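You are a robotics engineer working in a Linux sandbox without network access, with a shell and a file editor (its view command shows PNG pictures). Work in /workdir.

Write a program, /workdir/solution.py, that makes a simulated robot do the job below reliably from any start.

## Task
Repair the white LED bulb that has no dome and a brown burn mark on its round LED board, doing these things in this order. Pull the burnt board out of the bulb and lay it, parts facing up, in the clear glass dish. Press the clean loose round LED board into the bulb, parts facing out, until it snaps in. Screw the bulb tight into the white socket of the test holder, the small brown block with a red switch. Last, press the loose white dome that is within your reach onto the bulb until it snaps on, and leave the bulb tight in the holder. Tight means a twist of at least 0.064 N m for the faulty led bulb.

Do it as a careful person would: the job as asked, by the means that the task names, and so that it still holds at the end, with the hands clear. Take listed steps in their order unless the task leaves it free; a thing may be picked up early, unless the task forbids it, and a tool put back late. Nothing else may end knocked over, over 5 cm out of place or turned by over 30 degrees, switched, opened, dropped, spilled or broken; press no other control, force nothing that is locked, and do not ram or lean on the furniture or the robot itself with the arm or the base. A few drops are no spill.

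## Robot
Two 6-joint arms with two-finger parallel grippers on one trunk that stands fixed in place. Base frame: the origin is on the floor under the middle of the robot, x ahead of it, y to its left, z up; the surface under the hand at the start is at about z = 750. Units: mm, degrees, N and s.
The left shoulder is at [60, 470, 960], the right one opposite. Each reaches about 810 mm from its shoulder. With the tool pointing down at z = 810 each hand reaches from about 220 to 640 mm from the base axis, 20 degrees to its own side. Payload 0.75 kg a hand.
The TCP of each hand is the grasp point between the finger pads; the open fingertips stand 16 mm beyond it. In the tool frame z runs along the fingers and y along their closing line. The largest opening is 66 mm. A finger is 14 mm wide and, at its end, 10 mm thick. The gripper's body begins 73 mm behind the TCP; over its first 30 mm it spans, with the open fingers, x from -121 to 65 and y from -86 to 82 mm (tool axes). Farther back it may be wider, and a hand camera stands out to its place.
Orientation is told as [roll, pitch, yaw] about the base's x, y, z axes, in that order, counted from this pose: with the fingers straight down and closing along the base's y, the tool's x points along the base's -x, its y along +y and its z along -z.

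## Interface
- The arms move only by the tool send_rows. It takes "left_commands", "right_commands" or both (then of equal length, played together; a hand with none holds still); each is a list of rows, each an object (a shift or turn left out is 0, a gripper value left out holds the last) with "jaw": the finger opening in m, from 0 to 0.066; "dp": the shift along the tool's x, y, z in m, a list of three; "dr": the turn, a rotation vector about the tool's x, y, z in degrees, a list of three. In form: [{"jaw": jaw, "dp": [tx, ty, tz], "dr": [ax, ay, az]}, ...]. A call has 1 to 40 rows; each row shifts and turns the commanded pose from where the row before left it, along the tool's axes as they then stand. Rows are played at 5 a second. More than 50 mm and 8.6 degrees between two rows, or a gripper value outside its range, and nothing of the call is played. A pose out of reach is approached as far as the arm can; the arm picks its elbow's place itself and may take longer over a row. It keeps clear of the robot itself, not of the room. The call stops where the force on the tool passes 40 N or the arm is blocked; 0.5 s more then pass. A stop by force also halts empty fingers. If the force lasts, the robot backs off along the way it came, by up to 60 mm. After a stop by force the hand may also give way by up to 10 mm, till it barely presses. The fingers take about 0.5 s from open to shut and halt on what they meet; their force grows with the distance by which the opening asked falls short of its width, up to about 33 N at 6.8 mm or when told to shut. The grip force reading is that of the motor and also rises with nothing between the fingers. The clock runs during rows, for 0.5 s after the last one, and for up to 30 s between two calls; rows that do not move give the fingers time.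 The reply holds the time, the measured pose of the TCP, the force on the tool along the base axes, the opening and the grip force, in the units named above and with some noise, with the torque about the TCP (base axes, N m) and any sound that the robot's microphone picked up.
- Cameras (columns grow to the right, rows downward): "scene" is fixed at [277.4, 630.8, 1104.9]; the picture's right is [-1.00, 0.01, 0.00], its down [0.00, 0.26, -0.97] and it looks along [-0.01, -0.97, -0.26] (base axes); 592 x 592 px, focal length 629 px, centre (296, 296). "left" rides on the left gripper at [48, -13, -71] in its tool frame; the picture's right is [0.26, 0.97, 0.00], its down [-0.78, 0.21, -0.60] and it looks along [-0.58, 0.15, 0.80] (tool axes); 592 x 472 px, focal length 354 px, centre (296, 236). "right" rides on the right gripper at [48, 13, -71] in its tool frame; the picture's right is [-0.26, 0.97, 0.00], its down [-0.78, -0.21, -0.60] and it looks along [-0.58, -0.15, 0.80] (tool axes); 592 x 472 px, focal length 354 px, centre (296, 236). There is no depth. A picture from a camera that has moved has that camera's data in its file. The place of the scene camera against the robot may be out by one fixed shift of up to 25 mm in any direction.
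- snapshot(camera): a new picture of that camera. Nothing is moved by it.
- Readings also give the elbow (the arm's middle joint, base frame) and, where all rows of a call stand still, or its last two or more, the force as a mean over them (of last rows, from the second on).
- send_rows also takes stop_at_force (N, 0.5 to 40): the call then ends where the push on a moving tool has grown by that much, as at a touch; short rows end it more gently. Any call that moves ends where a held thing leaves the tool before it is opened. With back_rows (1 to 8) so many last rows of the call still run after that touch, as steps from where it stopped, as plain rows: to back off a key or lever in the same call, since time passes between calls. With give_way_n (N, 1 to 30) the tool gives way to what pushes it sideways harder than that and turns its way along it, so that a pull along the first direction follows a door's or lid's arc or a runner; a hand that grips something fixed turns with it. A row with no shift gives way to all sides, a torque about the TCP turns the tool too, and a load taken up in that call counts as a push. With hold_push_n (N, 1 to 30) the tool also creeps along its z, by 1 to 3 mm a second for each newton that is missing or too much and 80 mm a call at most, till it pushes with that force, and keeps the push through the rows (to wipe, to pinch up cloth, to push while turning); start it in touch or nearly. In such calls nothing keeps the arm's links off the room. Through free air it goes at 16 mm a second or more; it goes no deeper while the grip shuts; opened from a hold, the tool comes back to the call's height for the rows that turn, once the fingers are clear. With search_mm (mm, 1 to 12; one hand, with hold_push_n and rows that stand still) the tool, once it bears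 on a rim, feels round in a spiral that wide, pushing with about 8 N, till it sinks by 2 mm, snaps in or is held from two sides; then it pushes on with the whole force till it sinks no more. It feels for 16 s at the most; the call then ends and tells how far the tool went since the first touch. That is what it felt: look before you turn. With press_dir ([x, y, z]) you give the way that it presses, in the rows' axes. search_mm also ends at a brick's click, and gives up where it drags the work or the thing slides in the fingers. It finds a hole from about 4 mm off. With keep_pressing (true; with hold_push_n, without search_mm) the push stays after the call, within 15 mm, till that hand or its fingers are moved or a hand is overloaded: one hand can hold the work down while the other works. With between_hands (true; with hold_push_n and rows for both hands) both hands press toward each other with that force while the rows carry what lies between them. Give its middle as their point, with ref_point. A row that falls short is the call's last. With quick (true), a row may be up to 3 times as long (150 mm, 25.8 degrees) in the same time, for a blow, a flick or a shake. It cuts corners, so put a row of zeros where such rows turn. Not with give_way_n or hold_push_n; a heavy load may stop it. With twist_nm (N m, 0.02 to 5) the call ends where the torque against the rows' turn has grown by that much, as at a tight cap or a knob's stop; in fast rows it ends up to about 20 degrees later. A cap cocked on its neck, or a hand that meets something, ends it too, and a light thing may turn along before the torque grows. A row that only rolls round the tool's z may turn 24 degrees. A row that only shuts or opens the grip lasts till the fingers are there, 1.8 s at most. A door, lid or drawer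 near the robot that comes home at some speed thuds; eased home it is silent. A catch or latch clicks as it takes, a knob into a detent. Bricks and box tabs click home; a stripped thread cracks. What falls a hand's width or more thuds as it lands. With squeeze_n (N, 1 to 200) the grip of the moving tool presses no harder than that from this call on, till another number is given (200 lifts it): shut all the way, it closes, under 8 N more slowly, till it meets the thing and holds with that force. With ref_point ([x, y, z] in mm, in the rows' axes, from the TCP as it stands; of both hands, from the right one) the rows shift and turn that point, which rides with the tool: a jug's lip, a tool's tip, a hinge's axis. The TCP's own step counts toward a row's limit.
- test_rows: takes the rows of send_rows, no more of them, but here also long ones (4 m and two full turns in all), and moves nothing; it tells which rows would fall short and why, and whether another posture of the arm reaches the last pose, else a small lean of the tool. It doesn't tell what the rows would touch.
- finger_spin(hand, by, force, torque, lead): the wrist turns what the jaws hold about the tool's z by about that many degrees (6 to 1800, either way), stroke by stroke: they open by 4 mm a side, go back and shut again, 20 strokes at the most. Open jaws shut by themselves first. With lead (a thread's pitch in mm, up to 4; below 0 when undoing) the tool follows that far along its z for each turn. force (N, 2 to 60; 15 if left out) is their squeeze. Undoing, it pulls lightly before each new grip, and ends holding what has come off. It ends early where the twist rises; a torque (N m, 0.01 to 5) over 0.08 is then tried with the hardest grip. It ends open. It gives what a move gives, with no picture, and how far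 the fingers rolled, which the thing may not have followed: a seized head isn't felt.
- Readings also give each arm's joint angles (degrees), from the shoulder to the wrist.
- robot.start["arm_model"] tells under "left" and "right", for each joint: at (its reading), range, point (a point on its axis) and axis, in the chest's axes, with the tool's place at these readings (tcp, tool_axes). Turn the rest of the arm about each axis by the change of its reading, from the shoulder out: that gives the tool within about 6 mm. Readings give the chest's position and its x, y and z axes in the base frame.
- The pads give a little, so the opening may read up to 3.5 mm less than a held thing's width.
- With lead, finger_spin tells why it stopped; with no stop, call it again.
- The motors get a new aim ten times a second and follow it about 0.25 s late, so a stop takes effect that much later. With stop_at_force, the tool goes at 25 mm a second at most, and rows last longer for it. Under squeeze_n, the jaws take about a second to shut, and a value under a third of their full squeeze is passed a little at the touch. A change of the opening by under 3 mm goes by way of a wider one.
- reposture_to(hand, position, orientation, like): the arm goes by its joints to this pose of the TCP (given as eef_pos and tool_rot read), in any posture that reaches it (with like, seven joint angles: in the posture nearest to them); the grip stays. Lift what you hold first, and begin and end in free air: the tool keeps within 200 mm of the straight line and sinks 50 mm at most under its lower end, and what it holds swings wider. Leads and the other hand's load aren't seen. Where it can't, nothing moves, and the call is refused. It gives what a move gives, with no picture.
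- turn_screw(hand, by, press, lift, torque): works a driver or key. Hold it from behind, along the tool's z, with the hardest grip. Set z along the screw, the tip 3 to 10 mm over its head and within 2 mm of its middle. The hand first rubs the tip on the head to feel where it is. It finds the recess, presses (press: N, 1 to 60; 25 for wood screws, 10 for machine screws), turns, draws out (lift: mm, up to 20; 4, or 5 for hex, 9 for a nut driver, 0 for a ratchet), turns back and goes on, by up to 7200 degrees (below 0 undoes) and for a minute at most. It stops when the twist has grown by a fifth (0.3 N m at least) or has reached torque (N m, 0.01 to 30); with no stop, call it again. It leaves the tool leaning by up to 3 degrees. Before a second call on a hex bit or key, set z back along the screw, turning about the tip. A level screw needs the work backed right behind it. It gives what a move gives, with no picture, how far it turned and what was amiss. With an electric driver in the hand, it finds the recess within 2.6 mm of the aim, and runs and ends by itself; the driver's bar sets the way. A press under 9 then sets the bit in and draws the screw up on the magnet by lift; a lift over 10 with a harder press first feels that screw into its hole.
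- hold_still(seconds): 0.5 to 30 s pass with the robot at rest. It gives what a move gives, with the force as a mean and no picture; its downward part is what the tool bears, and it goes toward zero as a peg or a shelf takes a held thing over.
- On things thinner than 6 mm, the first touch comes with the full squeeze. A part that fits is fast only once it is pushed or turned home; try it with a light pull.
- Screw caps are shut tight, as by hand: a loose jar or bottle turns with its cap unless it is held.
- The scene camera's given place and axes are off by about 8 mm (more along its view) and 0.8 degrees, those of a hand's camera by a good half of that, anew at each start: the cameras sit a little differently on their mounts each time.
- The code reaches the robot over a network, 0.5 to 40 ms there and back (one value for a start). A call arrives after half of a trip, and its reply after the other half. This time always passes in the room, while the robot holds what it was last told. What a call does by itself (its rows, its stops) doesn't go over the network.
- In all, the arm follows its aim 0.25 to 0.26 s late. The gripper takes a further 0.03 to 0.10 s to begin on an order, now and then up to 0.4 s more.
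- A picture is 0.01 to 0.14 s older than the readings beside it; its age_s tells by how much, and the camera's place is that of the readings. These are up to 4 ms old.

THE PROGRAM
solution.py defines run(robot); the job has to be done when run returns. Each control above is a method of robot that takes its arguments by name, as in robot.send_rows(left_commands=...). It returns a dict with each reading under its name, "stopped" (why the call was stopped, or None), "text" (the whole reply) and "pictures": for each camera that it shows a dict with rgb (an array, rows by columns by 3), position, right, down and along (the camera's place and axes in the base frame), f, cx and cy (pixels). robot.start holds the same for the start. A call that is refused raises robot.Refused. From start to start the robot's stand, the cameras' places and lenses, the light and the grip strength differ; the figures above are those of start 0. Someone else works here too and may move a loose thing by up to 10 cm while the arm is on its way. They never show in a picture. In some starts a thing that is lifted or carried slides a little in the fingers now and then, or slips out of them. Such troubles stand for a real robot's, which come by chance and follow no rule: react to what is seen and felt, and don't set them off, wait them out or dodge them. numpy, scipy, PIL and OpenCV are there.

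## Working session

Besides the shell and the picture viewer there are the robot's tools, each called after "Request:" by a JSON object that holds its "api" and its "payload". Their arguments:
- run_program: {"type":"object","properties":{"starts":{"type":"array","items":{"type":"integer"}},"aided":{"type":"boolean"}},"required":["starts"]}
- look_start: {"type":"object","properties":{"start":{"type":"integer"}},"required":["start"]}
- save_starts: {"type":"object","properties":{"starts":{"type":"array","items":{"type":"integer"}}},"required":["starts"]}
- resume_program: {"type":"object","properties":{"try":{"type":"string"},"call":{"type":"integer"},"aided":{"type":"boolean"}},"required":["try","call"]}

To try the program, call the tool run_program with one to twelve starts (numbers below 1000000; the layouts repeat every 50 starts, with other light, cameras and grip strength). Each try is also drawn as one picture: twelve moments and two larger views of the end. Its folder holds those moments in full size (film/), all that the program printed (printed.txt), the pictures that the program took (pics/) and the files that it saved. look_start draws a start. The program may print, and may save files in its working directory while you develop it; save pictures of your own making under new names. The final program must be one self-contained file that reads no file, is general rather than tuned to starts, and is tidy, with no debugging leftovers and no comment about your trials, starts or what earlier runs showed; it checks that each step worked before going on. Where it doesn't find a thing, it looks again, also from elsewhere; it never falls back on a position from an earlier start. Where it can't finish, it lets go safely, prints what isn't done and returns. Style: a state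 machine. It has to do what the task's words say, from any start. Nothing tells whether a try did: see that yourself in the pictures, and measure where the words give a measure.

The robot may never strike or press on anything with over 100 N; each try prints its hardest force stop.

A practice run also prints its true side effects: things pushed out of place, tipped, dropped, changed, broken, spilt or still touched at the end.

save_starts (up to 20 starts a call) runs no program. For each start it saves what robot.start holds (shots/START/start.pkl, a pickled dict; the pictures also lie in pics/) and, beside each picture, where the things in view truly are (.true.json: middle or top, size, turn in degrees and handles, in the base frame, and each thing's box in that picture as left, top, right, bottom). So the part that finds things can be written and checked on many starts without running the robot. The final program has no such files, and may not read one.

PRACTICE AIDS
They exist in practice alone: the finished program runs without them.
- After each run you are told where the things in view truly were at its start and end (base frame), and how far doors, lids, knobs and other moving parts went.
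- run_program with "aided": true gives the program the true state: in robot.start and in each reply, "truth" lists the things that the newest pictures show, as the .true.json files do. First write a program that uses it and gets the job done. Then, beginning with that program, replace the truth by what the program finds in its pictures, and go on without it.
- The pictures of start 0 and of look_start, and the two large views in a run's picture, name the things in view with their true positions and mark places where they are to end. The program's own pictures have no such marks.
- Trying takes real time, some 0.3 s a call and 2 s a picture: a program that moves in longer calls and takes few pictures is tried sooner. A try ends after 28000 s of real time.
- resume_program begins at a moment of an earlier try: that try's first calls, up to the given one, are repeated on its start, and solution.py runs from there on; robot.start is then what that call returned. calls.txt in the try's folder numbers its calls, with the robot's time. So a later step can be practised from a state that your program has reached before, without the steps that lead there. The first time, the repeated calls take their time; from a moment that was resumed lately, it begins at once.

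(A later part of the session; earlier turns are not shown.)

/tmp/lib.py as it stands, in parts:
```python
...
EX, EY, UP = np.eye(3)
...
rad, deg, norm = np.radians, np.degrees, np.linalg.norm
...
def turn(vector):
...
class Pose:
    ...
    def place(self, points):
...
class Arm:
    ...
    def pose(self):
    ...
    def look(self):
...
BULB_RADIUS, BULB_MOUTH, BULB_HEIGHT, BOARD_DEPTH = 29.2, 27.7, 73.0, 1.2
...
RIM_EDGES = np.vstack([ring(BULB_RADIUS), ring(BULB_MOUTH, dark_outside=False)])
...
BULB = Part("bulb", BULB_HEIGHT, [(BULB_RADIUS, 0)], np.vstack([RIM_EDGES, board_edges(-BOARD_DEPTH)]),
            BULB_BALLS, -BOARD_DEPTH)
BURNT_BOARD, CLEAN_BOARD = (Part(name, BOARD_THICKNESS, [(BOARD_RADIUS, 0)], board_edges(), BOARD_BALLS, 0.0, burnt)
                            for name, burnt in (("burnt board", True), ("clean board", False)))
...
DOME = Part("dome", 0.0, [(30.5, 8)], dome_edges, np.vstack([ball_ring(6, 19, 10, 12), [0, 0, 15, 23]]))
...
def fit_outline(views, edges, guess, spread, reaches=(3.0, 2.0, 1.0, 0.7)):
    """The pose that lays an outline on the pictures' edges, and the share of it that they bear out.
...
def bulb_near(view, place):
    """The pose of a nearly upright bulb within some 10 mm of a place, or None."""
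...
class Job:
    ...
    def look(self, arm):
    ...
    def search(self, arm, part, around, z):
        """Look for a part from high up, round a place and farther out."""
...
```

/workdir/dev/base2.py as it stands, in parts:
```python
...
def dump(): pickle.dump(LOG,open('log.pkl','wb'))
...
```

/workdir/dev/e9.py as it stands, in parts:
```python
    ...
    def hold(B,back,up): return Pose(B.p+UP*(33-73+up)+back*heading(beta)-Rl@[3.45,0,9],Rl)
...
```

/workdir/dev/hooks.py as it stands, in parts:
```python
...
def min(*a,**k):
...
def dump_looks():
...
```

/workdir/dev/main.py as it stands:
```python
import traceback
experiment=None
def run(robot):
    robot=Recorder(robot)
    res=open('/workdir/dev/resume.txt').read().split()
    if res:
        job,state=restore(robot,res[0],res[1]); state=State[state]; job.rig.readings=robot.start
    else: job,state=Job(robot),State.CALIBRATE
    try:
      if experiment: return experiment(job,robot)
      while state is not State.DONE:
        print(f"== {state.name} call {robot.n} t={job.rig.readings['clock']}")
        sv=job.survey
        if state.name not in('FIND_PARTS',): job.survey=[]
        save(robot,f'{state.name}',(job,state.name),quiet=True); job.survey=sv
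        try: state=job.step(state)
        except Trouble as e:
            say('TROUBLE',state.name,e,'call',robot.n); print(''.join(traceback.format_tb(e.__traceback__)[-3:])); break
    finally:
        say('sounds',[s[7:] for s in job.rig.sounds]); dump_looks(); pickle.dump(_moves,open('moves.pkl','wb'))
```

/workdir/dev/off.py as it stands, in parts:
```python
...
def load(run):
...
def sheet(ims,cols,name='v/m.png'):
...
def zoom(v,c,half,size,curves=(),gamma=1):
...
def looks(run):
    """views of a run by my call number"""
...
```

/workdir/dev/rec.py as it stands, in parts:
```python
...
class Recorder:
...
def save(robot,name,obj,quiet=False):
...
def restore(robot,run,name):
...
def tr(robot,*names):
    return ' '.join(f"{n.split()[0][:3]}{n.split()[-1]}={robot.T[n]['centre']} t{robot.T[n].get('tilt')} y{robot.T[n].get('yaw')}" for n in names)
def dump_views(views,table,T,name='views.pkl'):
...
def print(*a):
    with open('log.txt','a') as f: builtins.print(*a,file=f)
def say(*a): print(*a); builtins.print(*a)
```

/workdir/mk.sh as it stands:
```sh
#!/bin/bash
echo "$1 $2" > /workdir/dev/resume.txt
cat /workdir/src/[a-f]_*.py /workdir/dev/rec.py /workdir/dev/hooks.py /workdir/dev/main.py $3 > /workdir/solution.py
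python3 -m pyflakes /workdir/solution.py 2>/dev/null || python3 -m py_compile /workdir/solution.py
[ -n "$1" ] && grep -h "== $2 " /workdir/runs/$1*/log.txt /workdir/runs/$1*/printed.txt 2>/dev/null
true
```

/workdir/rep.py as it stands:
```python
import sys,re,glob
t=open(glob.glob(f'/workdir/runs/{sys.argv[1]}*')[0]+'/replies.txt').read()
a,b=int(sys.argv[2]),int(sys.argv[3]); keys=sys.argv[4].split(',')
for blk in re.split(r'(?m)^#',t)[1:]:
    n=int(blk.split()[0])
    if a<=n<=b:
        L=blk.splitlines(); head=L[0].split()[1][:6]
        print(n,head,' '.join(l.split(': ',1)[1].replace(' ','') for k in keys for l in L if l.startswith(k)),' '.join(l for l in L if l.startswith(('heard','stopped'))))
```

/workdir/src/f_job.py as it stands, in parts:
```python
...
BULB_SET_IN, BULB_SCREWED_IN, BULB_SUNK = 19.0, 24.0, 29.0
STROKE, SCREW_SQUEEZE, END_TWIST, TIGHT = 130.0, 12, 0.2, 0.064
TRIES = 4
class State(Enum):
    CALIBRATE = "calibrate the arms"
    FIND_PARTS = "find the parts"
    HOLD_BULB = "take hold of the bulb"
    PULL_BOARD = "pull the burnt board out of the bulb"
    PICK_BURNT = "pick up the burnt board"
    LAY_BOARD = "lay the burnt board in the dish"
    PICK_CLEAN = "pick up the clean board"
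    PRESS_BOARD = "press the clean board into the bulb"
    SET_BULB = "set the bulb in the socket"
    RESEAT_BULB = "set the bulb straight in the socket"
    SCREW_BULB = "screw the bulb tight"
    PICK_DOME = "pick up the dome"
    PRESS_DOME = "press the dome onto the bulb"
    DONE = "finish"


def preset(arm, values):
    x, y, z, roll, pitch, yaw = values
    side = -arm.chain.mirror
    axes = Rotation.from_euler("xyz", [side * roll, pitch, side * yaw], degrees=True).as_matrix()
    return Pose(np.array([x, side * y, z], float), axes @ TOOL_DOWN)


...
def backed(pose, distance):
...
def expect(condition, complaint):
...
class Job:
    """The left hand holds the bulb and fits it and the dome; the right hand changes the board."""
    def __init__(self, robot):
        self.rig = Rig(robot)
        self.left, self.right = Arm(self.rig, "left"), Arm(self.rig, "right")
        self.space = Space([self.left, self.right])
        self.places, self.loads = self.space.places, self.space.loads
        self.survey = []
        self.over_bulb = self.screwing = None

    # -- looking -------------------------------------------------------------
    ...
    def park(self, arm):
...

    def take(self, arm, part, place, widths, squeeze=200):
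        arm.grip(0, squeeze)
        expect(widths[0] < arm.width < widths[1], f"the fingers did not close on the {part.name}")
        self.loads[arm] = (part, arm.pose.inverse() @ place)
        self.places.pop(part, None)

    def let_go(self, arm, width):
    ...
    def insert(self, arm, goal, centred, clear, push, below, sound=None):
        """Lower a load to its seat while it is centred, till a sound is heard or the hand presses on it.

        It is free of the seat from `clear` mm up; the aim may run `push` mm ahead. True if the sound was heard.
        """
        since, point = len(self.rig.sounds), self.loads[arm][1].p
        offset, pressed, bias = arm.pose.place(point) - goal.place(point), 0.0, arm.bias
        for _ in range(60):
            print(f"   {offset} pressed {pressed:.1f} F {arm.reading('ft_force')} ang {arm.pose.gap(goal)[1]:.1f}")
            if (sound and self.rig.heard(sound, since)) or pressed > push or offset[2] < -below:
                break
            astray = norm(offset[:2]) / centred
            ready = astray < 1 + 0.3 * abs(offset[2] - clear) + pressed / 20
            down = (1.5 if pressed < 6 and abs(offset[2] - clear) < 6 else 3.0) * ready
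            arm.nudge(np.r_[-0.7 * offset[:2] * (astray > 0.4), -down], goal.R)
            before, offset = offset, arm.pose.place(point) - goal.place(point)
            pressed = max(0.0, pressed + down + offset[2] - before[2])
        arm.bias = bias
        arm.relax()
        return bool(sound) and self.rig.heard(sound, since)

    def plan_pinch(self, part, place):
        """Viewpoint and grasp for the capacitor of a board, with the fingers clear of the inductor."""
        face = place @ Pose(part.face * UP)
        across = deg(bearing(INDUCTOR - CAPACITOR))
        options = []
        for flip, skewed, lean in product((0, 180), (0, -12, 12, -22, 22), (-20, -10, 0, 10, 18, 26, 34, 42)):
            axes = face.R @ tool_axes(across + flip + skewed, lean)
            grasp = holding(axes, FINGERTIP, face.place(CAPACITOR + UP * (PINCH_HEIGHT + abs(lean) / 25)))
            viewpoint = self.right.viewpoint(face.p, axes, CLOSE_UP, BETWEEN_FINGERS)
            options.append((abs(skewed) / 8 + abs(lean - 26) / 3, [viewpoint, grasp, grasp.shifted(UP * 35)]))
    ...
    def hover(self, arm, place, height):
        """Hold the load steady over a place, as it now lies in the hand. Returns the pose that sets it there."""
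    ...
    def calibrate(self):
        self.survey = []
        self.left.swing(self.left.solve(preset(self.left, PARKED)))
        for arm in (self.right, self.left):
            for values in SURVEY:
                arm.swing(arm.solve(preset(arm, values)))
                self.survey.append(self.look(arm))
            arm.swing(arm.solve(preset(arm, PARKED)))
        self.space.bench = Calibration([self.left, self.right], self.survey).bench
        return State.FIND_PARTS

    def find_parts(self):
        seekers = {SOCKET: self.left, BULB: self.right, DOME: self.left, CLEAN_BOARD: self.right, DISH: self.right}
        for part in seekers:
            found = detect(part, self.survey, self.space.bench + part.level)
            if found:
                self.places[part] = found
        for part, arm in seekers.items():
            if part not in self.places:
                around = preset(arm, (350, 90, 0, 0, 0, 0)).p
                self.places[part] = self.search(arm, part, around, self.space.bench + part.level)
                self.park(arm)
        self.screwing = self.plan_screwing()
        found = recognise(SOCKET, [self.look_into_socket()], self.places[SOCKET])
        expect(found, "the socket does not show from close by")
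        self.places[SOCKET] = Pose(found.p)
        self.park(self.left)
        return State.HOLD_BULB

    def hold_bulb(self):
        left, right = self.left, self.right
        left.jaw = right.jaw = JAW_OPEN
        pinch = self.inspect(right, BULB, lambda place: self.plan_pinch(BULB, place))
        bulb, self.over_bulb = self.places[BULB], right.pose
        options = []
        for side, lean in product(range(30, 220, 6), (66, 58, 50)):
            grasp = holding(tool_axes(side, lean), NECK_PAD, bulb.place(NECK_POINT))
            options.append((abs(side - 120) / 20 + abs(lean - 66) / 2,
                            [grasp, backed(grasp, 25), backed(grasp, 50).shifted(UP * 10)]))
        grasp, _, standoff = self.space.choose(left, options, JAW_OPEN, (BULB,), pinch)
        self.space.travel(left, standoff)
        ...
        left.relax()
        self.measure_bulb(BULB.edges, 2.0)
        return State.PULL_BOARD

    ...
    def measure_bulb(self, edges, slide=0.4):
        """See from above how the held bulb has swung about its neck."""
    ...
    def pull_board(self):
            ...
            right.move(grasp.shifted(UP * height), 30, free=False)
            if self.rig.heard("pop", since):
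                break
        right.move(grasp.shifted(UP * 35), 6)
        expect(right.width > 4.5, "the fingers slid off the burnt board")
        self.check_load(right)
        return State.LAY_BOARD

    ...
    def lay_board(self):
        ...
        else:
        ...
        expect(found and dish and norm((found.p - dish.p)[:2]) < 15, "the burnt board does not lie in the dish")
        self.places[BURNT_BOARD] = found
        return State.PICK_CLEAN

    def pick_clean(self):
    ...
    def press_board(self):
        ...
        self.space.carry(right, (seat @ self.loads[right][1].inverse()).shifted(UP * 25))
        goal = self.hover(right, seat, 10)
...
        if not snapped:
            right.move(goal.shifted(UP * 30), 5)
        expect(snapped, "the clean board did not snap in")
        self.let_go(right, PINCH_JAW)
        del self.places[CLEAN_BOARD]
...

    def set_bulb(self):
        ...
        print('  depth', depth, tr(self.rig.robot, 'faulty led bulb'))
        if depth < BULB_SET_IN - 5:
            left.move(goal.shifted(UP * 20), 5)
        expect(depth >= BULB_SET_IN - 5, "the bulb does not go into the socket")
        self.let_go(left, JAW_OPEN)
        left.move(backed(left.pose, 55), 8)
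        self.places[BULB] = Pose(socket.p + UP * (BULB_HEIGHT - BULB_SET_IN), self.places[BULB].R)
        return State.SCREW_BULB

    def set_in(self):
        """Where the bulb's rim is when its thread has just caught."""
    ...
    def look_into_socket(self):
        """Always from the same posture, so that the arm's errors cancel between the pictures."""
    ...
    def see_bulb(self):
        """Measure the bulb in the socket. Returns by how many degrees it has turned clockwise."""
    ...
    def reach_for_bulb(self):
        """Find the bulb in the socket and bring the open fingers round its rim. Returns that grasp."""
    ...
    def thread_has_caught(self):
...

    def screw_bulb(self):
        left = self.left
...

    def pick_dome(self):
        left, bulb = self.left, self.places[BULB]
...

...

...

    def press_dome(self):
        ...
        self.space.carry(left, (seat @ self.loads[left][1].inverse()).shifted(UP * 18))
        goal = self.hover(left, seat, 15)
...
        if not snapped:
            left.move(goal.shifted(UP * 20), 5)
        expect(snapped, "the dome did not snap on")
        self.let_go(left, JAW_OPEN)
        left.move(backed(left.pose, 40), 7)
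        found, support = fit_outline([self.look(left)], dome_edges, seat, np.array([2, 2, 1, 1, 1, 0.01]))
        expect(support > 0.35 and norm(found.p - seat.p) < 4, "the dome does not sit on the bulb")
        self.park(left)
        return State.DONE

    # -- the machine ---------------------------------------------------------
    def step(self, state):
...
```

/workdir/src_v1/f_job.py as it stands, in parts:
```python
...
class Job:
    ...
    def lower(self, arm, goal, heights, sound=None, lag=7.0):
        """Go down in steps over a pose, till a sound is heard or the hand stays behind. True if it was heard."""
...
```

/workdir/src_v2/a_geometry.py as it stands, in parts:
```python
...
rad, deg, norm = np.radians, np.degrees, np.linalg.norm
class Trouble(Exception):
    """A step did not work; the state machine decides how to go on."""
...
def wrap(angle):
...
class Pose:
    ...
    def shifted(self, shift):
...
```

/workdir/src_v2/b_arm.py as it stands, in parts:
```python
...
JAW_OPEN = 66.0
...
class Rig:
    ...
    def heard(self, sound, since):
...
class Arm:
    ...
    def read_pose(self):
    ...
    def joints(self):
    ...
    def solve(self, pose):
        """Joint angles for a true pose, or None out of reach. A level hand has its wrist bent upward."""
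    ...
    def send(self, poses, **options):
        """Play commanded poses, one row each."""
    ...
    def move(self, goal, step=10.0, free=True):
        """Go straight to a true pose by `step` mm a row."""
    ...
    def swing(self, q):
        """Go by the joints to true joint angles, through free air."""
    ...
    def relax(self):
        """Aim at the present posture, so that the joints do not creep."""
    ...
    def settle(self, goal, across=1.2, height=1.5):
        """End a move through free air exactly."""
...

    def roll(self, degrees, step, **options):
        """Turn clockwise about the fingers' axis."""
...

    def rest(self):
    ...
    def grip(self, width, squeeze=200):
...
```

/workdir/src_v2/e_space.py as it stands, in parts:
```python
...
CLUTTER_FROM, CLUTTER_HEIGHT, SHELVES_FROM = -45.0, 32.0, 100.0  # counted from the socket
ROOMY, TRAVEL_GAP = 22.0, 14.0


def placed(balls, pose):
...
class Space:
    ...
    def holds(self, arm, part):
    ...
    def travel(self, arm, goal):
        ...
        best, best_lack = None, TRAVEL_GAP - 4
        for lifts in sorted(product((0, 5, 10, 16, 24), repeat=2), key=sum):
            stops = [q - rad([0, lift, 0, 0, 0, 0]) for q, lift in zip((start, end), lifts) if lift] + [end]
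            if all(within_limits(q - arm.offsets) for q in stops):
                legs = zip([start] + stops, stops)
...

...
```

```bash
cd /workdir && for s in 40 43 42 46; do echo "-- $s"; sed -n '/== PRESS_BOARD/,/== SET\|TROUBLE/p' runs/046_start$s/log.txt | grep pressed | tail -13 | cut -c1-100; done; python3 rep.py 046_start40 158 176 right_eef,right_ft,right_width,left_ft,left_eef | tail -20
```

```text
-- 40
   [0.4 0.1 1.6] pressed 3.4 F [9.4, 8.1, 8.7] ang 1.8
   [0.4 0.2 1.5] pressed 4.8 F [7.7, 5.9, 10.1] ang 1.9
   [0.6 0.4 1.3] pressed 6.1 F [14.1, 12.3, 12.9] ang 2.0
   [0.5 0.7 0.9] pressed 8.7 F [15.0, 13.2, 13.0] ang 2.2
   [0.6 0.8 0.9] pressed 11.7 F [15.5, 12.7, 16.0] ang 2.5
   [0.5 0.8 0.8] pressed 14.6 F [16.7, 13.5, 16.0] ang 2.8
   [0.4 0.7 0.9] pressed 17.7 F [15.7, 13.6, 16.9] ang 3.0
   [0.3 0.6 1.1] pressed 20.9 F [15.0, 14.1, 17.2] ang 3.4
   [0.1 0.7 1. ] pressed 23.8 F [15.3, 11.7, 19.5] ang 3.6
   [0.2 0.8 0.6] pressed 26.4 F [12.1, 10.2, 20.2] ang 3.7
   [-0.1  1.2 -0.6] pressed 28.2 F [13.0, 11.0, 21.4] ang 4.0
   [-0.3  1.  -0.9] pressed 30.9 F [14.6, 12.7, 22.1] ang 4.2
   [-0.2  0.9 -1.3] pressed 33.5 F [15.4, 13.3, 24.5] ang 4.6
-- 43
   [-0.2  1.   4.3] pressed 5.3 F [5.8, 5.9, 5.8] ang 1.2
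   [-0.2  0.8  4.2] pressed 5.2 F [5.1, 5.0, 5.8] ang 1.2
   [-0.2  0.9  3.8] pressed 6.3 F [5.9, 5.9, 5.6] ang 1.2
   [0.1 0.3 1.9] pressed 7.5 F [7.8, 8.6, 6.4] ang 1.4
   [0.4 0.5 1.1] pressed 9.6 F [6.4, 7.6, 10.0] ang 1.6
   [0.3 0.6 0.5] pressed 12.0 F [13.0, 13.1, 11.6] ang 1.9
   [0.2 0.4 0.3] pressed 14.9 F [12.6, 12.6, 12.0] ang 2.2
   [0.3 0.3 0.2] pressed 17.7 F [11.7, 11.6, 13.5] ang 2.3
   [0.6 0.3 0.2] pressed 20.7 F [12.5, 10.8, 15.5] ang 2.7
   [0.4 0.2 0.1] pressed 23.7 F [11.6, 10.7, 17.1] ang 3.0
   [ 0.4  0.3 -0. ] pressed 26.5 F [11.1, 9.8, 18.3] ang 3.2
   [ 0.6  0.3 -0.1] pressed 29.5 F [12.3, 8.5, 19.2] ang 3.5
   [ 0.4  0.4 -0.1] pressed 32.5 F [11.9, 9.7, 21.6] ang 4.0
-- 42
   [-0.1  0.5  8.8] pressed 0.0 F [-5.5, -7.2, -4.1] ang 0.3
   [-0.1  0.5  8.9] pressed 1.6 F [8.6, 9.3, 0.0] ang 0.4
   [-0.1  0.4  8.9] pressed 3.1 F [6.3, 6.9, 0.1] ang 0.3
   [-0.4  0.4  7.7] pressed 3.4 F [12.7, 14.9, 0.9] ang 0.4
   [-0.1  0.4  6.8] pressed 4.0 F [12.2, 14.8, 1.3] ang 0.5
   [-0.1  0.3  6.3] pressed 5.0 F [12.1, 14.3, 0.7] ang 0.5
   [-0.1  0.   5.3] pressed 5.5 F [11.8, 13.6, 0.9] ang 0.5
   [-0.5 -0.7  3.2] pressed 4.9 F [14.3, 15.2, 1.6] ang 0.4
   [-0.  -0.4  3.1] pressed 6.2 F [10.4, 10.6, 3.0] ang 0.5
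   [ 0.7 -0.7  1. ] pressed 7.2 F [14.4, 14.9, 4.1] ang 0.7
   [ 0.8 -0.2 -0. ] pressed 9.1 F [15.0, 14.4, 5.5] ang 0.8
   [ 0.8  0.1 -1.2] pressed 11.0 F [15.4, 15.2, 5.5] ang 1.0
   [-0.3 -0.1 -3.4] pressed 11.8 F [17.3, 17.3, 7.1] ang 1.1
-- 46
   [-1.6 -0.4  9.4] pressed 0.0 F [15.7, 16.7, -1.7] ang 1.3
   [-0.8 -0.1  9.4] pressed 1.5 F [8.1, 9.3, -0.1] ang 1.5
   [ 0.2 -0.6  8.1] pressed 1.8 F [12.2, 14.2, 1.1] ang 1.7
   [-0.1 -0.9  6.4] pressed 1.6 F [13.4, 14.8, 0.1] ang 1.7
   [-0.1 -1.   4.5] pressed 1.2 F [14.8, 15.6, 1.2] ang 1.7
   [ 0.  -0.7  4. ] pressed 0.7 F [13.3, 13.8, 0.6] ang 1.7
   [ 0.1 -0.8  3.9] pressed 0.6 F [10.4, 9.8, 0.9] ang 1.7
   [ 0.2 -0.7  3.8] pressed 0.5 F [11.1, 9.8, 1.1] ang 1.7
   [0.5 0.  3.6] pressed 1.8 F [8.3, 5.9, 1.8] ang 1.9
   [ 0.4 -0.2  2.3] pressed 1.9 F [12.4, 11.0, 2.5] ang 1.9
   [ 0.1 -0.4  0.4] pressed 1.5 F [17.5, 15.6, 4.5] ang 1.8
158 send_r [366.3,-12.3,845.8] [4.8,6.3,4.3] 6.4 [-0.2,0.4,0.0] [365.0,6.2,788.7] 
159 send_r [366.3,-12.5,844.5] [9.2,8.0,5.0] 7.0 [0.1,0.2,0.0] [365.0,6.3,788.5] 
160 send_r [366.5,-12.3,844.0] [8.2,6.1,7.1] 7.0 [0.7,0.1,0.7] [365.0,6.3,788.3] 
161 send_r [366.9,-12.5,842.5] [9.6,8.0,7.4] 6.8 [0.3,0.7,1.0] [365.0,6.4,788.1] 
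162 send_r [367.0,-12.4,842.4] [9.4,8.1,8.7] 6.8 [-0.2,0.6,-0.3] [365.0,6.5,788.1] 
163 send_r [367.1,-12.3,842.3] [7.7,5.9,10.1] 6.8 [0.2,0.9,0.5] [365.1,6.6,788.0] 
164 send_r [367.3,-12.1,842.1] [14.1,12.3,12.9] 6.8 [-1.0,1.0,1.3] [365.2,6.7,787.9] 
165 send_r [367.2,-11.9,841.6] [15.0,13.2,13.0] 6.9 [0.0,1.4,0.2] [365.2,6.8,787.9] 
166 send_r [367.2,-11.9,841.5] [15.5,12.7,16.0] 6.9 [-0.1,2.7,0.3] [365.2,6.8,787.9] 
167 send_r [367.0,-11.9,841.4] [16.7,13.5,16.0] 6.9 [-0.9,2.0,0.0] [365.2,6.8,787.9] 
168 send_r [366.8,-12.1,841.4] [15.7,13.6,16.9] 6.9 [-0.6,1.7,0.2] [365.2,6.8,787.9] 
169 send_r [366.7,-12.3,841.5] [15.0,14.1,17.2] 6.9 [-1.1,0.9,0.4] [365.1,6.8,787.9] 
170 send_r [366.6,-12.3,841.4] [15.3,11.7,19.5] 6.9 [-0.6,1.7,0.2] [365.1,6.8,787.8] 
171 send_r [366.6,-12.2,841.0] [12.1,10.2,20.2] 6.9 [-1.2,2.0,0.4] [365.1,6.8,787.8] 
172 send_r [366.2,-12.0,839.7] [13.0,11.0,21.4] 6.9 [0.1,1.9,-0.3] [365.1,6.8,787.8] 
173 send_r [366.0,-12.2,839.3] [14.6,12.7,22.1] 6.9 [-1.1,1.3,-0.5] [365.0,6.8,787.8] 
174 send_r [366.1,-12.4,838.9] [15.4,13.3,24.5] 6.9 [-0.3,1.9,-0.4] [365.0,6.8,787.8] 
175 send_r [364.7,-11.8,842.1] [-5.1,-7.2,0.3] 6.9 [-0.3,1.4,0.4] [365.0,6.6,788.1] 
176 send_r [366.2,-11.9,870.0] [-18.1,-20.9,-0.7] 6.9 [-0.1,1.0,-0.3] [365.0,6.5,788.2] 
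```

```bash
cd /workdir && cat > t.py <<'E'
exec(open('dev/off.py').read())
import re
ims=[]
for s in (40,43,42,46):
    run=f'046_start{s}'; V=looks(run); log=open(f'runs/{run}/log.txt').read()
    n0=int(re.search(r'== PRESS_BOARD call (\d+)',log)[1]); n=min(k for k in V if k>n0); v=V[n]
    m=re.findall(r'bulb \[(.*?)\] \[(.*?)\]',log)[1]; p=np.array(m[0].split(),float); t=rad(np.array(m[1].split(),float))
    B=Pose(p,turn([-t[1],t[0],0]))
    f,sup=fit_outline([v],RIM_EDGES,B,np.array([2,2,2,.3,.3,.01]))
    print(s,n,f.p-B.p,sup,v.T['new led board'],v.T['faulty led bulb']['centre'])
    ims.append(zoom(v,B.p+3*UP,140,560,[B.place(RIM_EDGES[::2,:3])]))
sheet(ims,2)
E
python3 t.py
```

```text
40 153 [ 0.26 -0.51  0.23] 0.43410852713178294 {'name': 'new led board', 'centre': [370.0, 1.0, 837.0], 'size': [53.0, 52.0, 14.0], 'yaw': -49.0, 'tilt': 2, 'foot_top_z': [829.0, 845.0]} [371.0, 0.0, 787.0]
43 151 [ 0.17 -0.55  0.49] 0.40425531914893614 {'name': 'new led board', 'centre': [372.0, 0.0, 840.0], 'size': [53.0, 52.0, 14.0], 'yaw': -58.0, 'tilt': 2, 'foot_top_z': [832.0, 848.0]} [371.0, -1.0, 789.0]
42 156 [ 0.6  -0.34  0.7 ] 0.5901639344262295 {'name': 'new led board', 'centre': [368.0, 1.0, 835.0], 'size': [53.0, 52.0, 14.0], 'yaw': -44.0, 'tilt': 1, 'foot_top_z': [827.0, 842.0]} [370.0, 1.0, 789.0]
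46 152 [ 0.34 -0.36  1.16] 0.5897435897435898 {'name': 'new led board', 'centre': [370.0, -3.0, 838.0], 'size': [53.0, 52.0, 14.0], 'yaw': -47.0, 'tilt': 4, 'foot_top_z': [829.0, 848.0]} [370.0, -3.0, 790.0]
```

View /workdir/v/m.png

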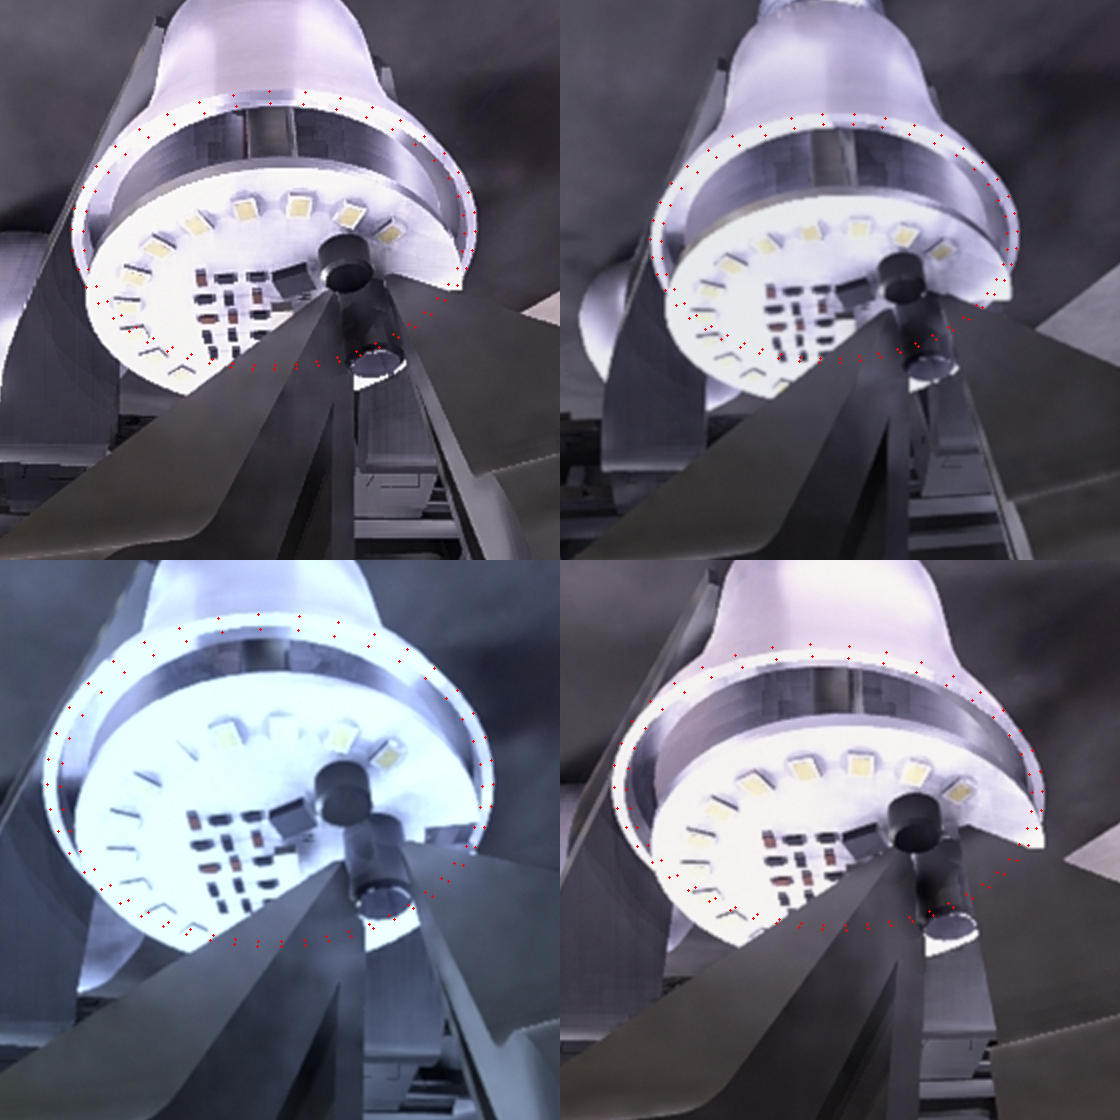

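```bash
cd /workdir && cat > dev/x1.py <<'E'
def experiment(job,robot):
    r=job.right
    v=r.look(); job.left.look()
    say(robot.T['new led board'],robot.T['faulty led bulb'])
    down=(r.pose.R.T@-UP).round(3).tolist()
    out=robot.send_rows(right_commands=[{"jaw":0.0}]*2,hold_push_n=12,search_mm=3,press_dir=down)
    say([l for l in out['text'].splitlines() if not l.startswith('left') and 'chest' not in l])
    job.rig.readings=out
    r.look()
    say(robot.T['new led board'],robot.T['faulty led bulb'])
E
./mk.sh 046_start40 PRESS_BOARD dev/x1.py; grep -n '^ *16[4-7]' runs/046_start40/calls.txt | cut -c1-120
```

```text
== PRESS_BOARD call 145 t=157.0
164:164 173.4 s send_rows
165:165 174.2 s send_rows
166:166 174.9 s send_rows
167:167 175.7 s send_rows
```

Request:
{"api": "resume_program", "payload": {"try": "046_start40", "call": 166, "aided": true}}

```text
start 40: the program ran to its end; ended at 180 s after 4 calls; force stops 0; side effects: bulb is still touched; new board is still touched; picture: runs/047_start40/film.png
truly, at the start (base frame, mm): faulty led bulb middle [370.0, 0.0, 786.0], turned -90.0 degrees; faulty led board middle [370.0, 0.0, 827.0], turned -90.0 degrees; glass dish middle [370.0, -200.0, 763.0], turned -90.0 degrees; bulb test holder middle [547.0, 170.0, 775.0], turned -90.0 degrees; bulb diffuser middle [360.0, 120.0, 768.0], turned -90.0 degrees; new led board middle [350.0, -100.0, 757.0], turned -90.0 degrees; bulb test switch middle [546.0, 136.0, 778.0], turned to -12.0 degrees (shut -12.0, open 12.0); bulb test holder cord middle [541.0, 279.0, 767.0]; hot air wand middle [624.0, 210.0, 780.0], turned 90.0 degrees; black crocodile clip middle [523.0, -89.0, 754.0], turned 176.0 degrees; green hook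 clip middle [539.0, -45.0, 753.0], turned 99.0 degrees; yellow hook clip middle [551.0, -43.0, 753.0], turned 96.0 degrees; bulb test holder plug middle [565.0, 352.0, 781.0], turned 0.0 degrees; usb lead socket middle [577.0, -26.0, 754.0], turned 95.0 degrees; red hook clip middle [565.0, -54.0, 753.0], turned 103.0 degrees; red lead plug middle [587.0, -55.0, 754.0], turned 104.0 degrees
truly, at the end (base frame, mm): faulty led bulb middle [371.0, 1.0, 786.0], turned -90.0 degrees; faulty led board middle [371.0, -199.0, 761.0], turned -90.0 degrees; glass dish middle [370.0, -200.0, 763.0], turned -90.0 degrees; bulb test holder middle [547.0, 170.0, 775.0], turned -90.0 degrees; new led board middle [370.0, 0.0, 827.0], turned -49.0 degrees; bulb diffuser middle [360.0, 120.0, 768.0], turned -90.0 degrees; green hook clip middle [539.0, -45.0, 753.0], turned 99.0 degrees; black crocodile clip middle [523.0, -89.0, 754.0], turned 176.0 degrees; yellow hook clip middle [551.0, -43.0, 753.0], turned 96.0 degrees; usb lead socket middle [577.0, -26.0, 754.0], turned 95.0 degrees; red hook clip middle [565.0, -54.0, 753.0], turned 103.0 degrees; bulb test switch middle [546.0, 136.0, 778.0], turned to -12.0 degrees (shut -12.0, open 12.0); red lead plug middle [587.0, -55.0, 754.0], turned 104.0 degrees; hot air hose middle [686.0, -41.0, 765.0]; bulb test holder cord middle [541.0, 279.0, 767.0]; green hook clip lead middle [621.0, -200.0, 752.0]
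truly, parts that move: bulb test switch turns from -12 (shut) to 12 (open) degrees: -12 at the start, -12 to -12 on the way, -12 at the end
{'name': 'new led board', 'centre': [370.0, 1.0, 828.0], 'size': [53.0, 52.0, 14.0], 'yaw': -49.0, 'tilt': 5, 'foot_top_z': [818.0, 838.0]} {'name': 'faulty led bulb', 'centre': [371.0, 1.0, 786.0], 'size': [58.0, 57.0, 73.0], 'yaw': -90.0, 'tilt': 1, 'foot_top_z': [749.0, 823.0]}
['clock: 180.4', 'right_eef_pos: [366.5, -12.9, 840.4]', 'right_tool_rot: [-3.1, -25.9, 147.2]', 'right_ft_force: [-0.5, -2.5, 0.6]', 'right_mean force: [4.24, 2.24, 12.31]', 'right_moment: [0.12, -0.19, -0.16]', 'right_width: 7.0', 'right_grip_force: 32.7', 'right_joint angles: [47.0, 48.3, 0.0, 60.2, 27.0, 74.8, -107.5]', 'right_elbow: [235.6, -277.5, 1115.7]', "right joints allow a turn about the tool's z of: [280.0, -60.0]", 'the right tool went since the first touch: [-0.3, -1.0, -0.9]', 'heard: snap', 'stopped in row 2 (right hand): it sank and bears again, or is held from two sides; the commanded pose is now the measured one']
{'name': 'new led board', 'centre': [370.0, 0.0, 827.0], 'size': [53.0, 52.0, 14.0], 'yaw': -49.0, 'tilt': 2, 'foot_top_z': [819.0, 835.0]} {'name': 'faulty led bulb', 'centre': [371.0, 1.0, 786.0], 'size': [58.0, 57.0, 73.0], 'yaw': -90.0, 'tilt': 1, 'foot_top_z': [749.0, 824.0]}
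sounds ['pop']
```

```bash
cd /workdir && for r in runs/04[56]*; do echo -n "$(basename $r): "; awk '/^==/{s=$2} /  load/{gsub(/[][]/," "); d=sqrt($2^2+$3^2+$4^2); a=sqrt($5^2+$6^2+$7^2); if(d>1.8||a>1.5||$11<0.7) printf "%s d%.1f a%.1f s%s; ", s,d,a,$11} /stroke/{printf "%s/%s ",$5,$8}' $r/log.txt; echo; done; grep -h "^stopped\|slid\|slip\|left the" runs/04[56]*/replies.txt | sed 's/[0-9.]\+/N/g' | sort | uniq -c; grep -h "^heard" runs/04[56]*/replies.txt | sort | uniq -c
```

```text
045_start1: 119/0.00 124/0.00 132/0.00 125/0.00 53/0.23 -3/0.23 PRESS_DOME d4.1 a1.0 s0.85; 
045_start2: 127/0.00 128/0.00 128/0.00 128/0.00 43/0.20 -1/0.19 
045_start3: 126/0.00 125/0.00 120/0.00 121/0.00 46/0.16 2/0.19 
046_start40: 
046_start41: 
046_start42: PRESS_BOARD d4.7 a4.3 s0.87; 123/0.00 125/0.00 123/0.00 133/0.00 37/0.13 -4/0.18 PRESS_DOME d5.9 a1.2 s0.76; 
046_start43: 
046_start44: 
046_start45: 
046_start46: 125/0.00 123/0.00 120/0.00 131/0.00 50/0.09 4/0.12 PICK_DOME d2.3 a0.1 s0.74; 
046_start47: 123/0.00 126/0.00 126/0.00 131/0.00 30/0.17 4/0.24 
046_start48: 124/0.00 125/0.00 123/0.00 129/0.00 33/0.20 1/0.21 
046_start49: 
     14 stopped in row N (left hand): the torque grew by the amount asked; the commanded pose is now the measured one
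     13 heard: pop
     18 heard: snap
```

```bash
cd /workdir && cat > t.py <<'E'
import pickle,glob,re
for r in sorted(glob.glob('runs/04[56]*')):
    log=open(r+'/log.txt').read()
    if 'stroke' not in log: continue
    n0=int(re.search(r'== SCREW_BULB call (\d+)',log)[1])
    L=pickle.load(open(r+'/looks.pkl','rb'))
    y=[x['T']['faulty led bulb']['yaw'] for x in L if x['n']>n0]
    print(r[5:],y,(y[0]-y[-1])%360+360)
E
python3 t.py; python3 rep.py 046_start46 240 275 left_tool_rot,left_moment,left_width,left_ft,stopped | cut -c1-150
```

```text
045_start1 [-65.0, 176.0, 52.0, -76.0, 155.0, 102.0, 105.0, 105.0, 105.0, 105.0, 105.0, 105.0] 550.0
045_start2 [-9.0, -137.0, 96.0, -33.0, -159.0, 157.0, 157.0, 157.0, 157.0, 157.0, 157.0] 554.0
045_start3 [-71.0, 162.0, 39.0, -81.0, 156.0, 110.0, 108.0, 108.0, 108.0, 108.0, 108.0] 541.0
046_start42 [-69.0, 169.0, 43.0, -85.0, 147.0, 110.0, 114.0, 114.0, 114.0, 114.0, 114.0, 114.0] 537.0
046_start46 [-72.0, 162.0, 38.0, -86.0, 147.0, 97.0, 93.0, 93.0, 93.0, 93.0, 93.0, 93.0] 555.0
046_start47 [-68.0, 170.0, 43.0, -86.0, 146.0, 113.0, 112.0, 112.0, 112.0, 112.0, 112.0, 112.0] 540.0
046_start48 [-71.0, 165.0, 40.0, -86.0, 148.0, 111.0, 114.0, 114.0, 114.0, 114.0, 114.0] 535.0
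240 send_r [-2.8,2.1,165.3] [-0.12,-0.08,-0.01] 66.0 [9.8,-5.1,-0.3] 
241 send_r [-2.8,2.1,165.3] [-0.09,-0.06,-0.01] 66.0 [9.8,-5.3,0.9] 
242 snapsh  
243 send_r [3.3,1.1,-65.6] [-0.09,-0.03,-0.05] 66.0 [-12.5,6.5,-0.8] 
244 repost [3.3,0.7,-64.8] [0.16,0.17,-0.03] 66.0 [3.6,-1.7,4.5] 
245 send_r [3.1,1.0,-64.7] [-0.28,-0.27,-0.02] 66.0 [-5.5,4.1,-3.0] 
246 send_r [3.1,1.0,-64.7] [-0.25,-0.29,-0.02] 66.0 [-4.9,3.7,-2.7] 
247 send_r [3.1,1.0,-64.7] [-0.25,-0.29,0.02] 66.0 [-13.4,7.9,-2.0] 
248 send_r [3.0,1.3,-69.0] [-0.11,-0.26,-0.03] 66.0 [-17.0,9.2,-2.6] 
249 send_r [3.1,1.2,-68.9] [-0.25,-0.37,0.02] 56.5 [-21.8,12.0,-0.3] 
250 send_r [0.6,3.4,-128.8] [-0.32,-0.36,-0.13] 57.0 [-10.2,6.1,0.4] thetorquegrewbytheamountasked;thecommandedposeisnowthemeasuredone stopped in row 
251 send_r [0.6,3.4,-128.2] [-0.11,-0.07,-0.05] 65.8 [-1.2,1.1,-1.2] 
252 send_r [0.6,3.4,-128.2] [-0.13,-0.06,-0.04] 65.8 [-2.5,1.4,-0.8] 
253 snapsh  
254 send_r [3.3,1.0,-65.5] [0.14,-0.01,0.0] 65.8 [2.3,-1.3,0.3] 
255 repost [3.2,0.9,-64.9] [0.21,0.16,-0.03] 65.8 [22.6,-13.2,-0.2] 
256 send_r [3.2,1.0,-64.9] [-0.21,-0.24,-0.01] 65.8 [-4.8,3.0,-2.4] 
257 send_r [3.0,1.3,-68.5] [-0.2,-0.3,0.0] 65.8 [-12.6,7.4,-2.6] 
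258 send_r [3.0,1.2,-68.9] [-0.26,-0.37,0.04] 56.7 [-6.7,2.8,0.3] 
259 send_r [2.1,2.5,-95.1] [-0.09,-0.06,-0.11] 56.2 [-1.7,1.7,-0.3] thetorquegrewbytheamountasked;thecommandedposeisnowthemeasuredone stopped in row 5
260 send_r [2.1,2.5,-94.7] [-0.1,-0.08,-0.04] 66.0 [-1.3,1.1,-0.3] 
261 send_r [2.1,2.5,-94.7] [-0.1,-0.05,0.0] 66.0 [-2.5,1.8,0.3] 
262 snapsh  
263 send_r [3.0,1.1,-65.1] [-0.23,-0.24,-0.01] 66.0 [-8.7,5.0,-1.6] 
264 repost [2.9,0.8,-65.1] [0.26,0.31,-0.03] 66.0 [25.4,-15.3,-0.6] 
265 send_r [2.6,1.1,-64.5] [-0.25,-0.3,0.0] 66.0 [-4.2,2.6,-8.6] 
266 repost [5.9,-3.6,-64.6] [0.2,0.28,0.02] 66.0 [25.9,-16.0,4.0] 
267 repost [4.2,2.5,-124.5] [0.18,0.28,0.02] 66.0 [19.3,-16.1,-1.1] 
268 repost [-0.8,2.9,174.5] [0.22,0.27,0.1] 66.0 [13.6,-15.5,-3.4] 
269 send_r [-0.8,3.0,174.4] [0.25,0.3,0.1] 66.0 [13.7,-15.0,-3.4] 
270 snapsh  
271 send_r [-0.8,2.9,174.0] [0.3,0.3,0.05] 66.0 [4.1,-3.9,5.7] 
272 send_r [-1.1,2.6,174.0] [-0.32,-0.18,0.06] 66.0 [-6.3,7.3,-0.7] 
273 send_r [-1.1,2.7,174.0] [-0.4,-0.2,0.07] 66.0 [-6.1,7.5,-1.2] 
274 send_r [-0.7,3.1,174.0] [0.27,0.3,0.03] 66.0 [1.0,-1.2,3.4] 
275 send_r [-0.5,3.3,174.1] [0.26,0.25,0.05] 66.0 [3.8,-3.8,4.6] 
```

```bash
cd /workdir && python3 - <<'E'
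p='src/b_arm.py'; s=open(p).read()
s=s.replace('''    def roll(self, degrees, step, **options):''','''    def feel_down(self, radius, force):
        """Feel round in a spiral for the place where the load sinks in, and press it home there."""
        with suppress(Stopped):
            self.send([self.command] * 2, hold_push_n=force, search_mm=radius,
                      press_dir=(-UP @ self.pose.R).round(3).tolist())
        self.command = self.read_pose()

    def roll(self, degrees, step, **options):''')
open(p,'w').write(s)
p='src/a_geometry.py'; s=open(p).read()
s="from contextlib import suppress\n"+s
open(p,'w').write(s)

p='src/e_space.py'; s=open(p).read()
s=s.replace('''        for lifts in sorted(product((0, 5, 10, 16, 24), repeat=2), key=sum):
            stops = [q - rad([0, lift, 0, 0, 0, 0]) for q, lift in zip((start, end), lifts) if lift] + [end]
''','''        for lifts in sorted(product(LIFTS, repeat=2), key=lambda pair: np.abs(pair).sum()):
            stops = [q + rad([0, *lift, 0, 0, 0]) for q, lift in zip((start, end), lifts) if any(lift)] + [end]
''')
s=s.replace("ROOMY, TRAVEL_GAP = 22.0, 14.0\n","ROOMY, TRAVEL_GAP = 22.0, 14.0\nLIFTS = [(0, 0), (-5, 0), (-10, 0), (-16, 0), (-14, 10), (-24, 0), (-28, 20)]  # of shoulder and elbow, degrees\n")
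open(p,'w').write(s)

p='src/f_job.py'; s=open(p).read()
# pressing
s=s.replace('''        goal = self.hover(right, seat, 10)
        snapped = self.insert(right, goal, 0.7, 4, 32, 6, "snap")
        if not snapped:
            right.move(goal.shifted(UP * 30), 5)
        expect(snapped, "the clean board did not snap in")
''','''        expect(self.snap_in(right, self.hover(right, seat, 10)), "the clean board did not snap in")
        self.done.add(State.PRESS_BOARD)
''')
s=s.replace('''        goal = self.hover(left, seat, 15)
        snapped = self.insert(left, goal, 0.7, 4, 40, 8, "snap")
        if not snapped:
            left.move(goal.shifted(UP * 20), 5)
        expect(snapped, "the dome did not snap on")
''','''        expect(self.snap_in(left, self.hover(left, seat, 15)), "the dome did not snap on")
''')
s=s.replace('''        expect(support > 0.35 and norm(found.p - seat.p) < 4, "the dome does not sit on the bulb")
''','''        print('  dome', found.p - seat.p, round(support, 2))
        expect(support > 0.35 and norm(found.p - seat.p) < 4, "the dome does not sit on the bulb")
        self.done.add(State.PRESS_DOME)
''')
s=s.replace('''        arm.relax()
        return bool(sound) and self.rig.heard(sound, since)
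''','''        arm.relax()

    def snap_in(self, arm, goal):
        """Press the load into its seat. True once it has snapped."""
        since = len(self.rig.sounds)
        self.insert(arm, goal, 0.7, 4, 18, 6, "snap")
        for radius, force in ((3, 12), (5, 18)):
            if not self.rig.heard("snap", since):
                arm.feel_down(radius, force)
                print('  felt', arm.pose.p - goal.p)
        return self.rig.heard("snap", since)
''')
s=s.replace("the aim may run `push` mm ahead. True if the sound was heard.","the aim may run `push` mm ahead of it, and it may go `below` mm too deep.")
# strokes
a=s.index("    def screw_bulb(self):"); b=s.index("    def pick_dome(self):")
s=s[:a]+'''    def stroke(self, grasp):
        """Turn the bulb by one stroke. Returns the twist at which it held, or 0 if it ran freely."""
        left = self.left
        left.settle(grasp, 1.0, 2)
        left.roll(4, 4)
        free, twist = left.twist, 0.0
        left.grip(0, SCREW_SQUEEZE)
        expect(left.width > 2 * BULB_RADIUS - 6, "the fingers did not close on the bulb")
        try:
            left.roll(STROKE - 24, 8, twist_nm=END_TWIST)
        except Stopped:
            left.roll(6, 3)
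            twist = left.twist - free
        left.jaw = JAW_OPEN
        left.roll(14, 3.5)  # Opening while it still turns, the hand cannot drag the bulb back.
        return twist

    def screw_bulb(self):
        left = self.left
        grasp = self.reach_for_bulb()
        if not self.thread_has_caught():
            return State.RESEAT_BULB
        for _ in range(10):
            twist = self.stroke(grasp)
            turned = self.see_bulb()
            left.roll(deg(wrap(left.solve(grasp)[5] - left.joints[5])), 22)
            left.swing(left.solve(grasp))
            print(f"stroke: the bulb turned {turned:.0f} degrees, twist {twist:.2f} N m", self.rig.robot.T.get('faulty led bulb', {}).get('yaw'))
            if twist > 1.5 * TIGHT and abs(turned) < 8:
                break
        else:
            raise Trouble("the bulb does not come tight")
        found = bulb_near(self.look_into_socket(), self.set_in())
        expect(found, "the bulb does not show in the socket")
        self.places[BULB] = Pose(found.p)
        print('  tight', found.p - self.set_in(), tr(self.rig.robot, 'faulty led bulb'))
        expect(self.thread_has_caught() and self.set_in()[2] - found.p[2] > 2.5, "the bulb sticks before it is home")
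        self.done.add(State.SCREW_BULB)
        return State.PICK_DOME

'''+s[b:]
s=s.replace("        self.survey = []\n        self.over_bulb","        self.survey = []\n        self.done = set()\n        self.over_bulb")
s=s.replace("        return State.FIND_PARTS\n","        self.done.add(State.CALIBRATE)\n        return State.FIND_PARTS\n")
s=s.replace("        self.park(self.left)\n        return State.HOLD_BULB","        self.done.add(State.FIND_PARTS)\n        self.park(self.left)\n        return State.HOLD_BULB")
s=s.replace('''        self.measure_bulb(BULB.edges, 2.0)
        return State.PULL_BOARD''','''        self.measure_bulb(BULB.edges, 2.0)
        return self.next_state()''')
s=s.replace('''            if self.rig.heard("pop", since):
                break
''','''            if self.rig.heard("pop", since):
                self.done.add(State.PULL_BOARD)
                break
        expect(State.PULL_BOARD in self.done, "the burnt board does not come loose")
''')
s=s.replace("        self.places[BURNT_BOARD] = found\n","        self.places[BURNT_BOARD] = found\n        self.done.add(State.LAY_BOARD)\n")
s=s.replace('''        if depth < BULB_SET_IN - 5:
            left.move(goal.shifted(UP * 20), 5)
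''','')
s=s.replace('''        self.let_go(left, JAW_OPEN)
        left.move(backed(left.pose, 55), 8)
''','''        self.let_go(left, JAW_OPEN)
        self.done.add(State.SET_BULB)
        left.move(backed(left.pose, 55), 8)
''')
s=s.replace('''    DONE = "finish"''','''    RECOVER = "take stock after a trouble"
    GIVE_UP = "let go and report"
    DONE = "finish"''')
a=s.index("    # -- the machine")
s=s[:a]+'''    def recover(self):
        """Notice what the hands have lost, and bring them into free air."""
        for arm in (self.right, self.left):
            arm.rest()
            if arm in self.loads and arm.width < self.loads[arm][0].least_width:
                part, in_hand = self.loads.pop(arm)
                self.places[part] = Pose(np.r_[arm.pose.place(in_hand.p)[:2], self.space.bench + part.level])
                print(f"the {part.name} has slipped out of the {arm.hand} hand")
            if arm not in self.loads:
                self.withdraw(arm)
            elif State.PRESS_BOARD in self.done or arm is self.right:
                arm.move(arm.pose.shifted(UP * 25), 6)
        return self.next_state()

    def withdraw(self, arm):
        if arm.jaw == 0:
            arm.grip(min(arm.width + 16, JAW_OPEN))
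        if arm.pose.p[2] < self.space.bench + 150:
            arm.move(backed(arm.pose, 45), 8)
        self.park(arm)

    def give_up(self):
        for state in STEPS:
            if state not in self.done:
                print(f"Not done: {state.value}.")
        return State.DONE

    # -- the machine ---------------------------------------------------------
    def next_state(self):
        """Where the job goes on, told from what is done and what the hands hold."""
        step = next((state for state in STEPS if state not in self.done), State.DONE)
        if step in (State.PULL_BOARD, State.PRESS_BOARD, State.SET_BULB) and not self.space.holds(self.left, BULB):
            return State.HOLD_BULB
        needs = {State.LAY_BOARD: (self.right, BURNT_BOARD, State.PICK_BURNT),
                 State.PRESS_BOARD: (self.right, CLEAN_BOARD, State.PICK_CLEAN),
                 State.PRESS_DOME: (self.left, DOME, State.PICK_DOME)}
        if step in needs and not self.space.holds(*needs[step][:2]):
            return needs[step][2]
        return step

    def step(self, state):
        try:
            return getattr(self, state.name.lower())()
        except Trouble as trouble:
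            print(f"Could not {state.value}: {trouble}.")
            self.troubles[state] += 1
            return State.RECOVER if self.troubles[state] < TRIES else State.GIVE_UP
'''
s=s.replace('''def preset(arm, values):''','''STEPS = (State.CALIBRATE, State.FIND_PARTS, State.PULL_BOARD, State.LAY_BOARD, State.PRESS_BOARD,
         State.SET_BULB, State.SCREW_BULB, State.PRESS_DOME)


def preset(arm, values):''')
s=s.replace("        self.done = set()\n","        self.done, self.troubles = set(), Counter()\n")
s=s.replace('''    def take(self, arm, part, place, widths, squeeze=200):
        arm.grip(0, squeeze)
        expect(widths[0] < arm.width < widths[1], f"the fingers did not close on the {part.name}")
''','''    def take(self, arm, part, place, widths, squeeze=200):
        arm.grip(0, squeeze)
        expect(widths[0] < arm.width < widths[1], f"the fingers did not close on the {part.name}")
        self.least_width[arm] = widths[0]
''')
s=s.replace("arm.width < self.loads[arm][0].least_width","arm.width < self.least_width[arm]")
s=s.replace("        self.survey = []\n        self.done","        self.survey = []\n        self.least_width = {}\n        self.done")
open(p,'w').write(s)
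p='src/a_geometry.py'; s=open(p).read()
s="from collections import Counter\n"+s
open(p,'w').write(s)

open('dev/main.py','w').write('''import traceback
experiment=None
_T0=Trouble.__init__
def run(robot):
    robot=Recorder(robot)
    res=open('/workdir/dev/resume.txt').read().split()
    if res:
        job,state=restore(robot,res[0],res[1]); state=State[state]; job.rig.readings=robot.start
    else: job,state=Job(robot),State.CALIBRATE
    seen=Counter()
    try:
      if experiment: return experiment(job,robot)
      while state is not State.DONE:
        seen[state]+=1; name=state.name+(str(seen[state]) if seen[state]>1 else '')
        print(f"== {name} call {robot.n} t={job.rig.readings['clock']}")
        sv=job.survey
        if state.name not in('FIND_PARTS',): job.survey=[]
        save(robot,name,(job,state.name),quiet=True); job.survey=sv
        state=job.step(state)
    finally:
        say('sounds',[s[7:] for s in job.rig.sounds],'reseats',seen[State.RESEAT_BULB]); dump_looks(); pickle.dump(_moves,open('moves.pkl','wb'))
''')
s=open('dev/rec.py').read()
s=s.replace('''    with open('log.txt','a') as f: builtins.print(*a,file=f)
def say(*a): print(*a); builtins.print(*a)''','''    with open('log.txt','a') as f: builtins.print(*a,file=f)
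    if str(a[0]).startswith(('Could not','Not done','The ')): builtins.print(*a)
def say(*a): print(*a); builtins.print(*a)''')
s=s.replace("return ' '.join(f\"{n.split()[0][:3]}{n.split()[-1]}={robot.T[n]['centre']} t{robot.T[n].get('tilt')} y{robot.T[n].get('yaw')}\" for n in names)","return ' '.join(f\"{n.split()[0][:3]}{n.split()[-1]}={robot.T[n]['centre']} t{robot.T[n].get('tilt')} y{robot.T[n].get('yaw')}\" for n in names if n in robot.T)")
open('dev/rec.py','w').write(s)
E
sed -i 's/print(f"the {part.name} has slipped/print(f"The {part.name} has slipped/; s/out of the {arm.hand} hand")/out of the {arm.hand} hand.")/' src/f_job.py; ./mk.sh
```

```text
(no output)
```

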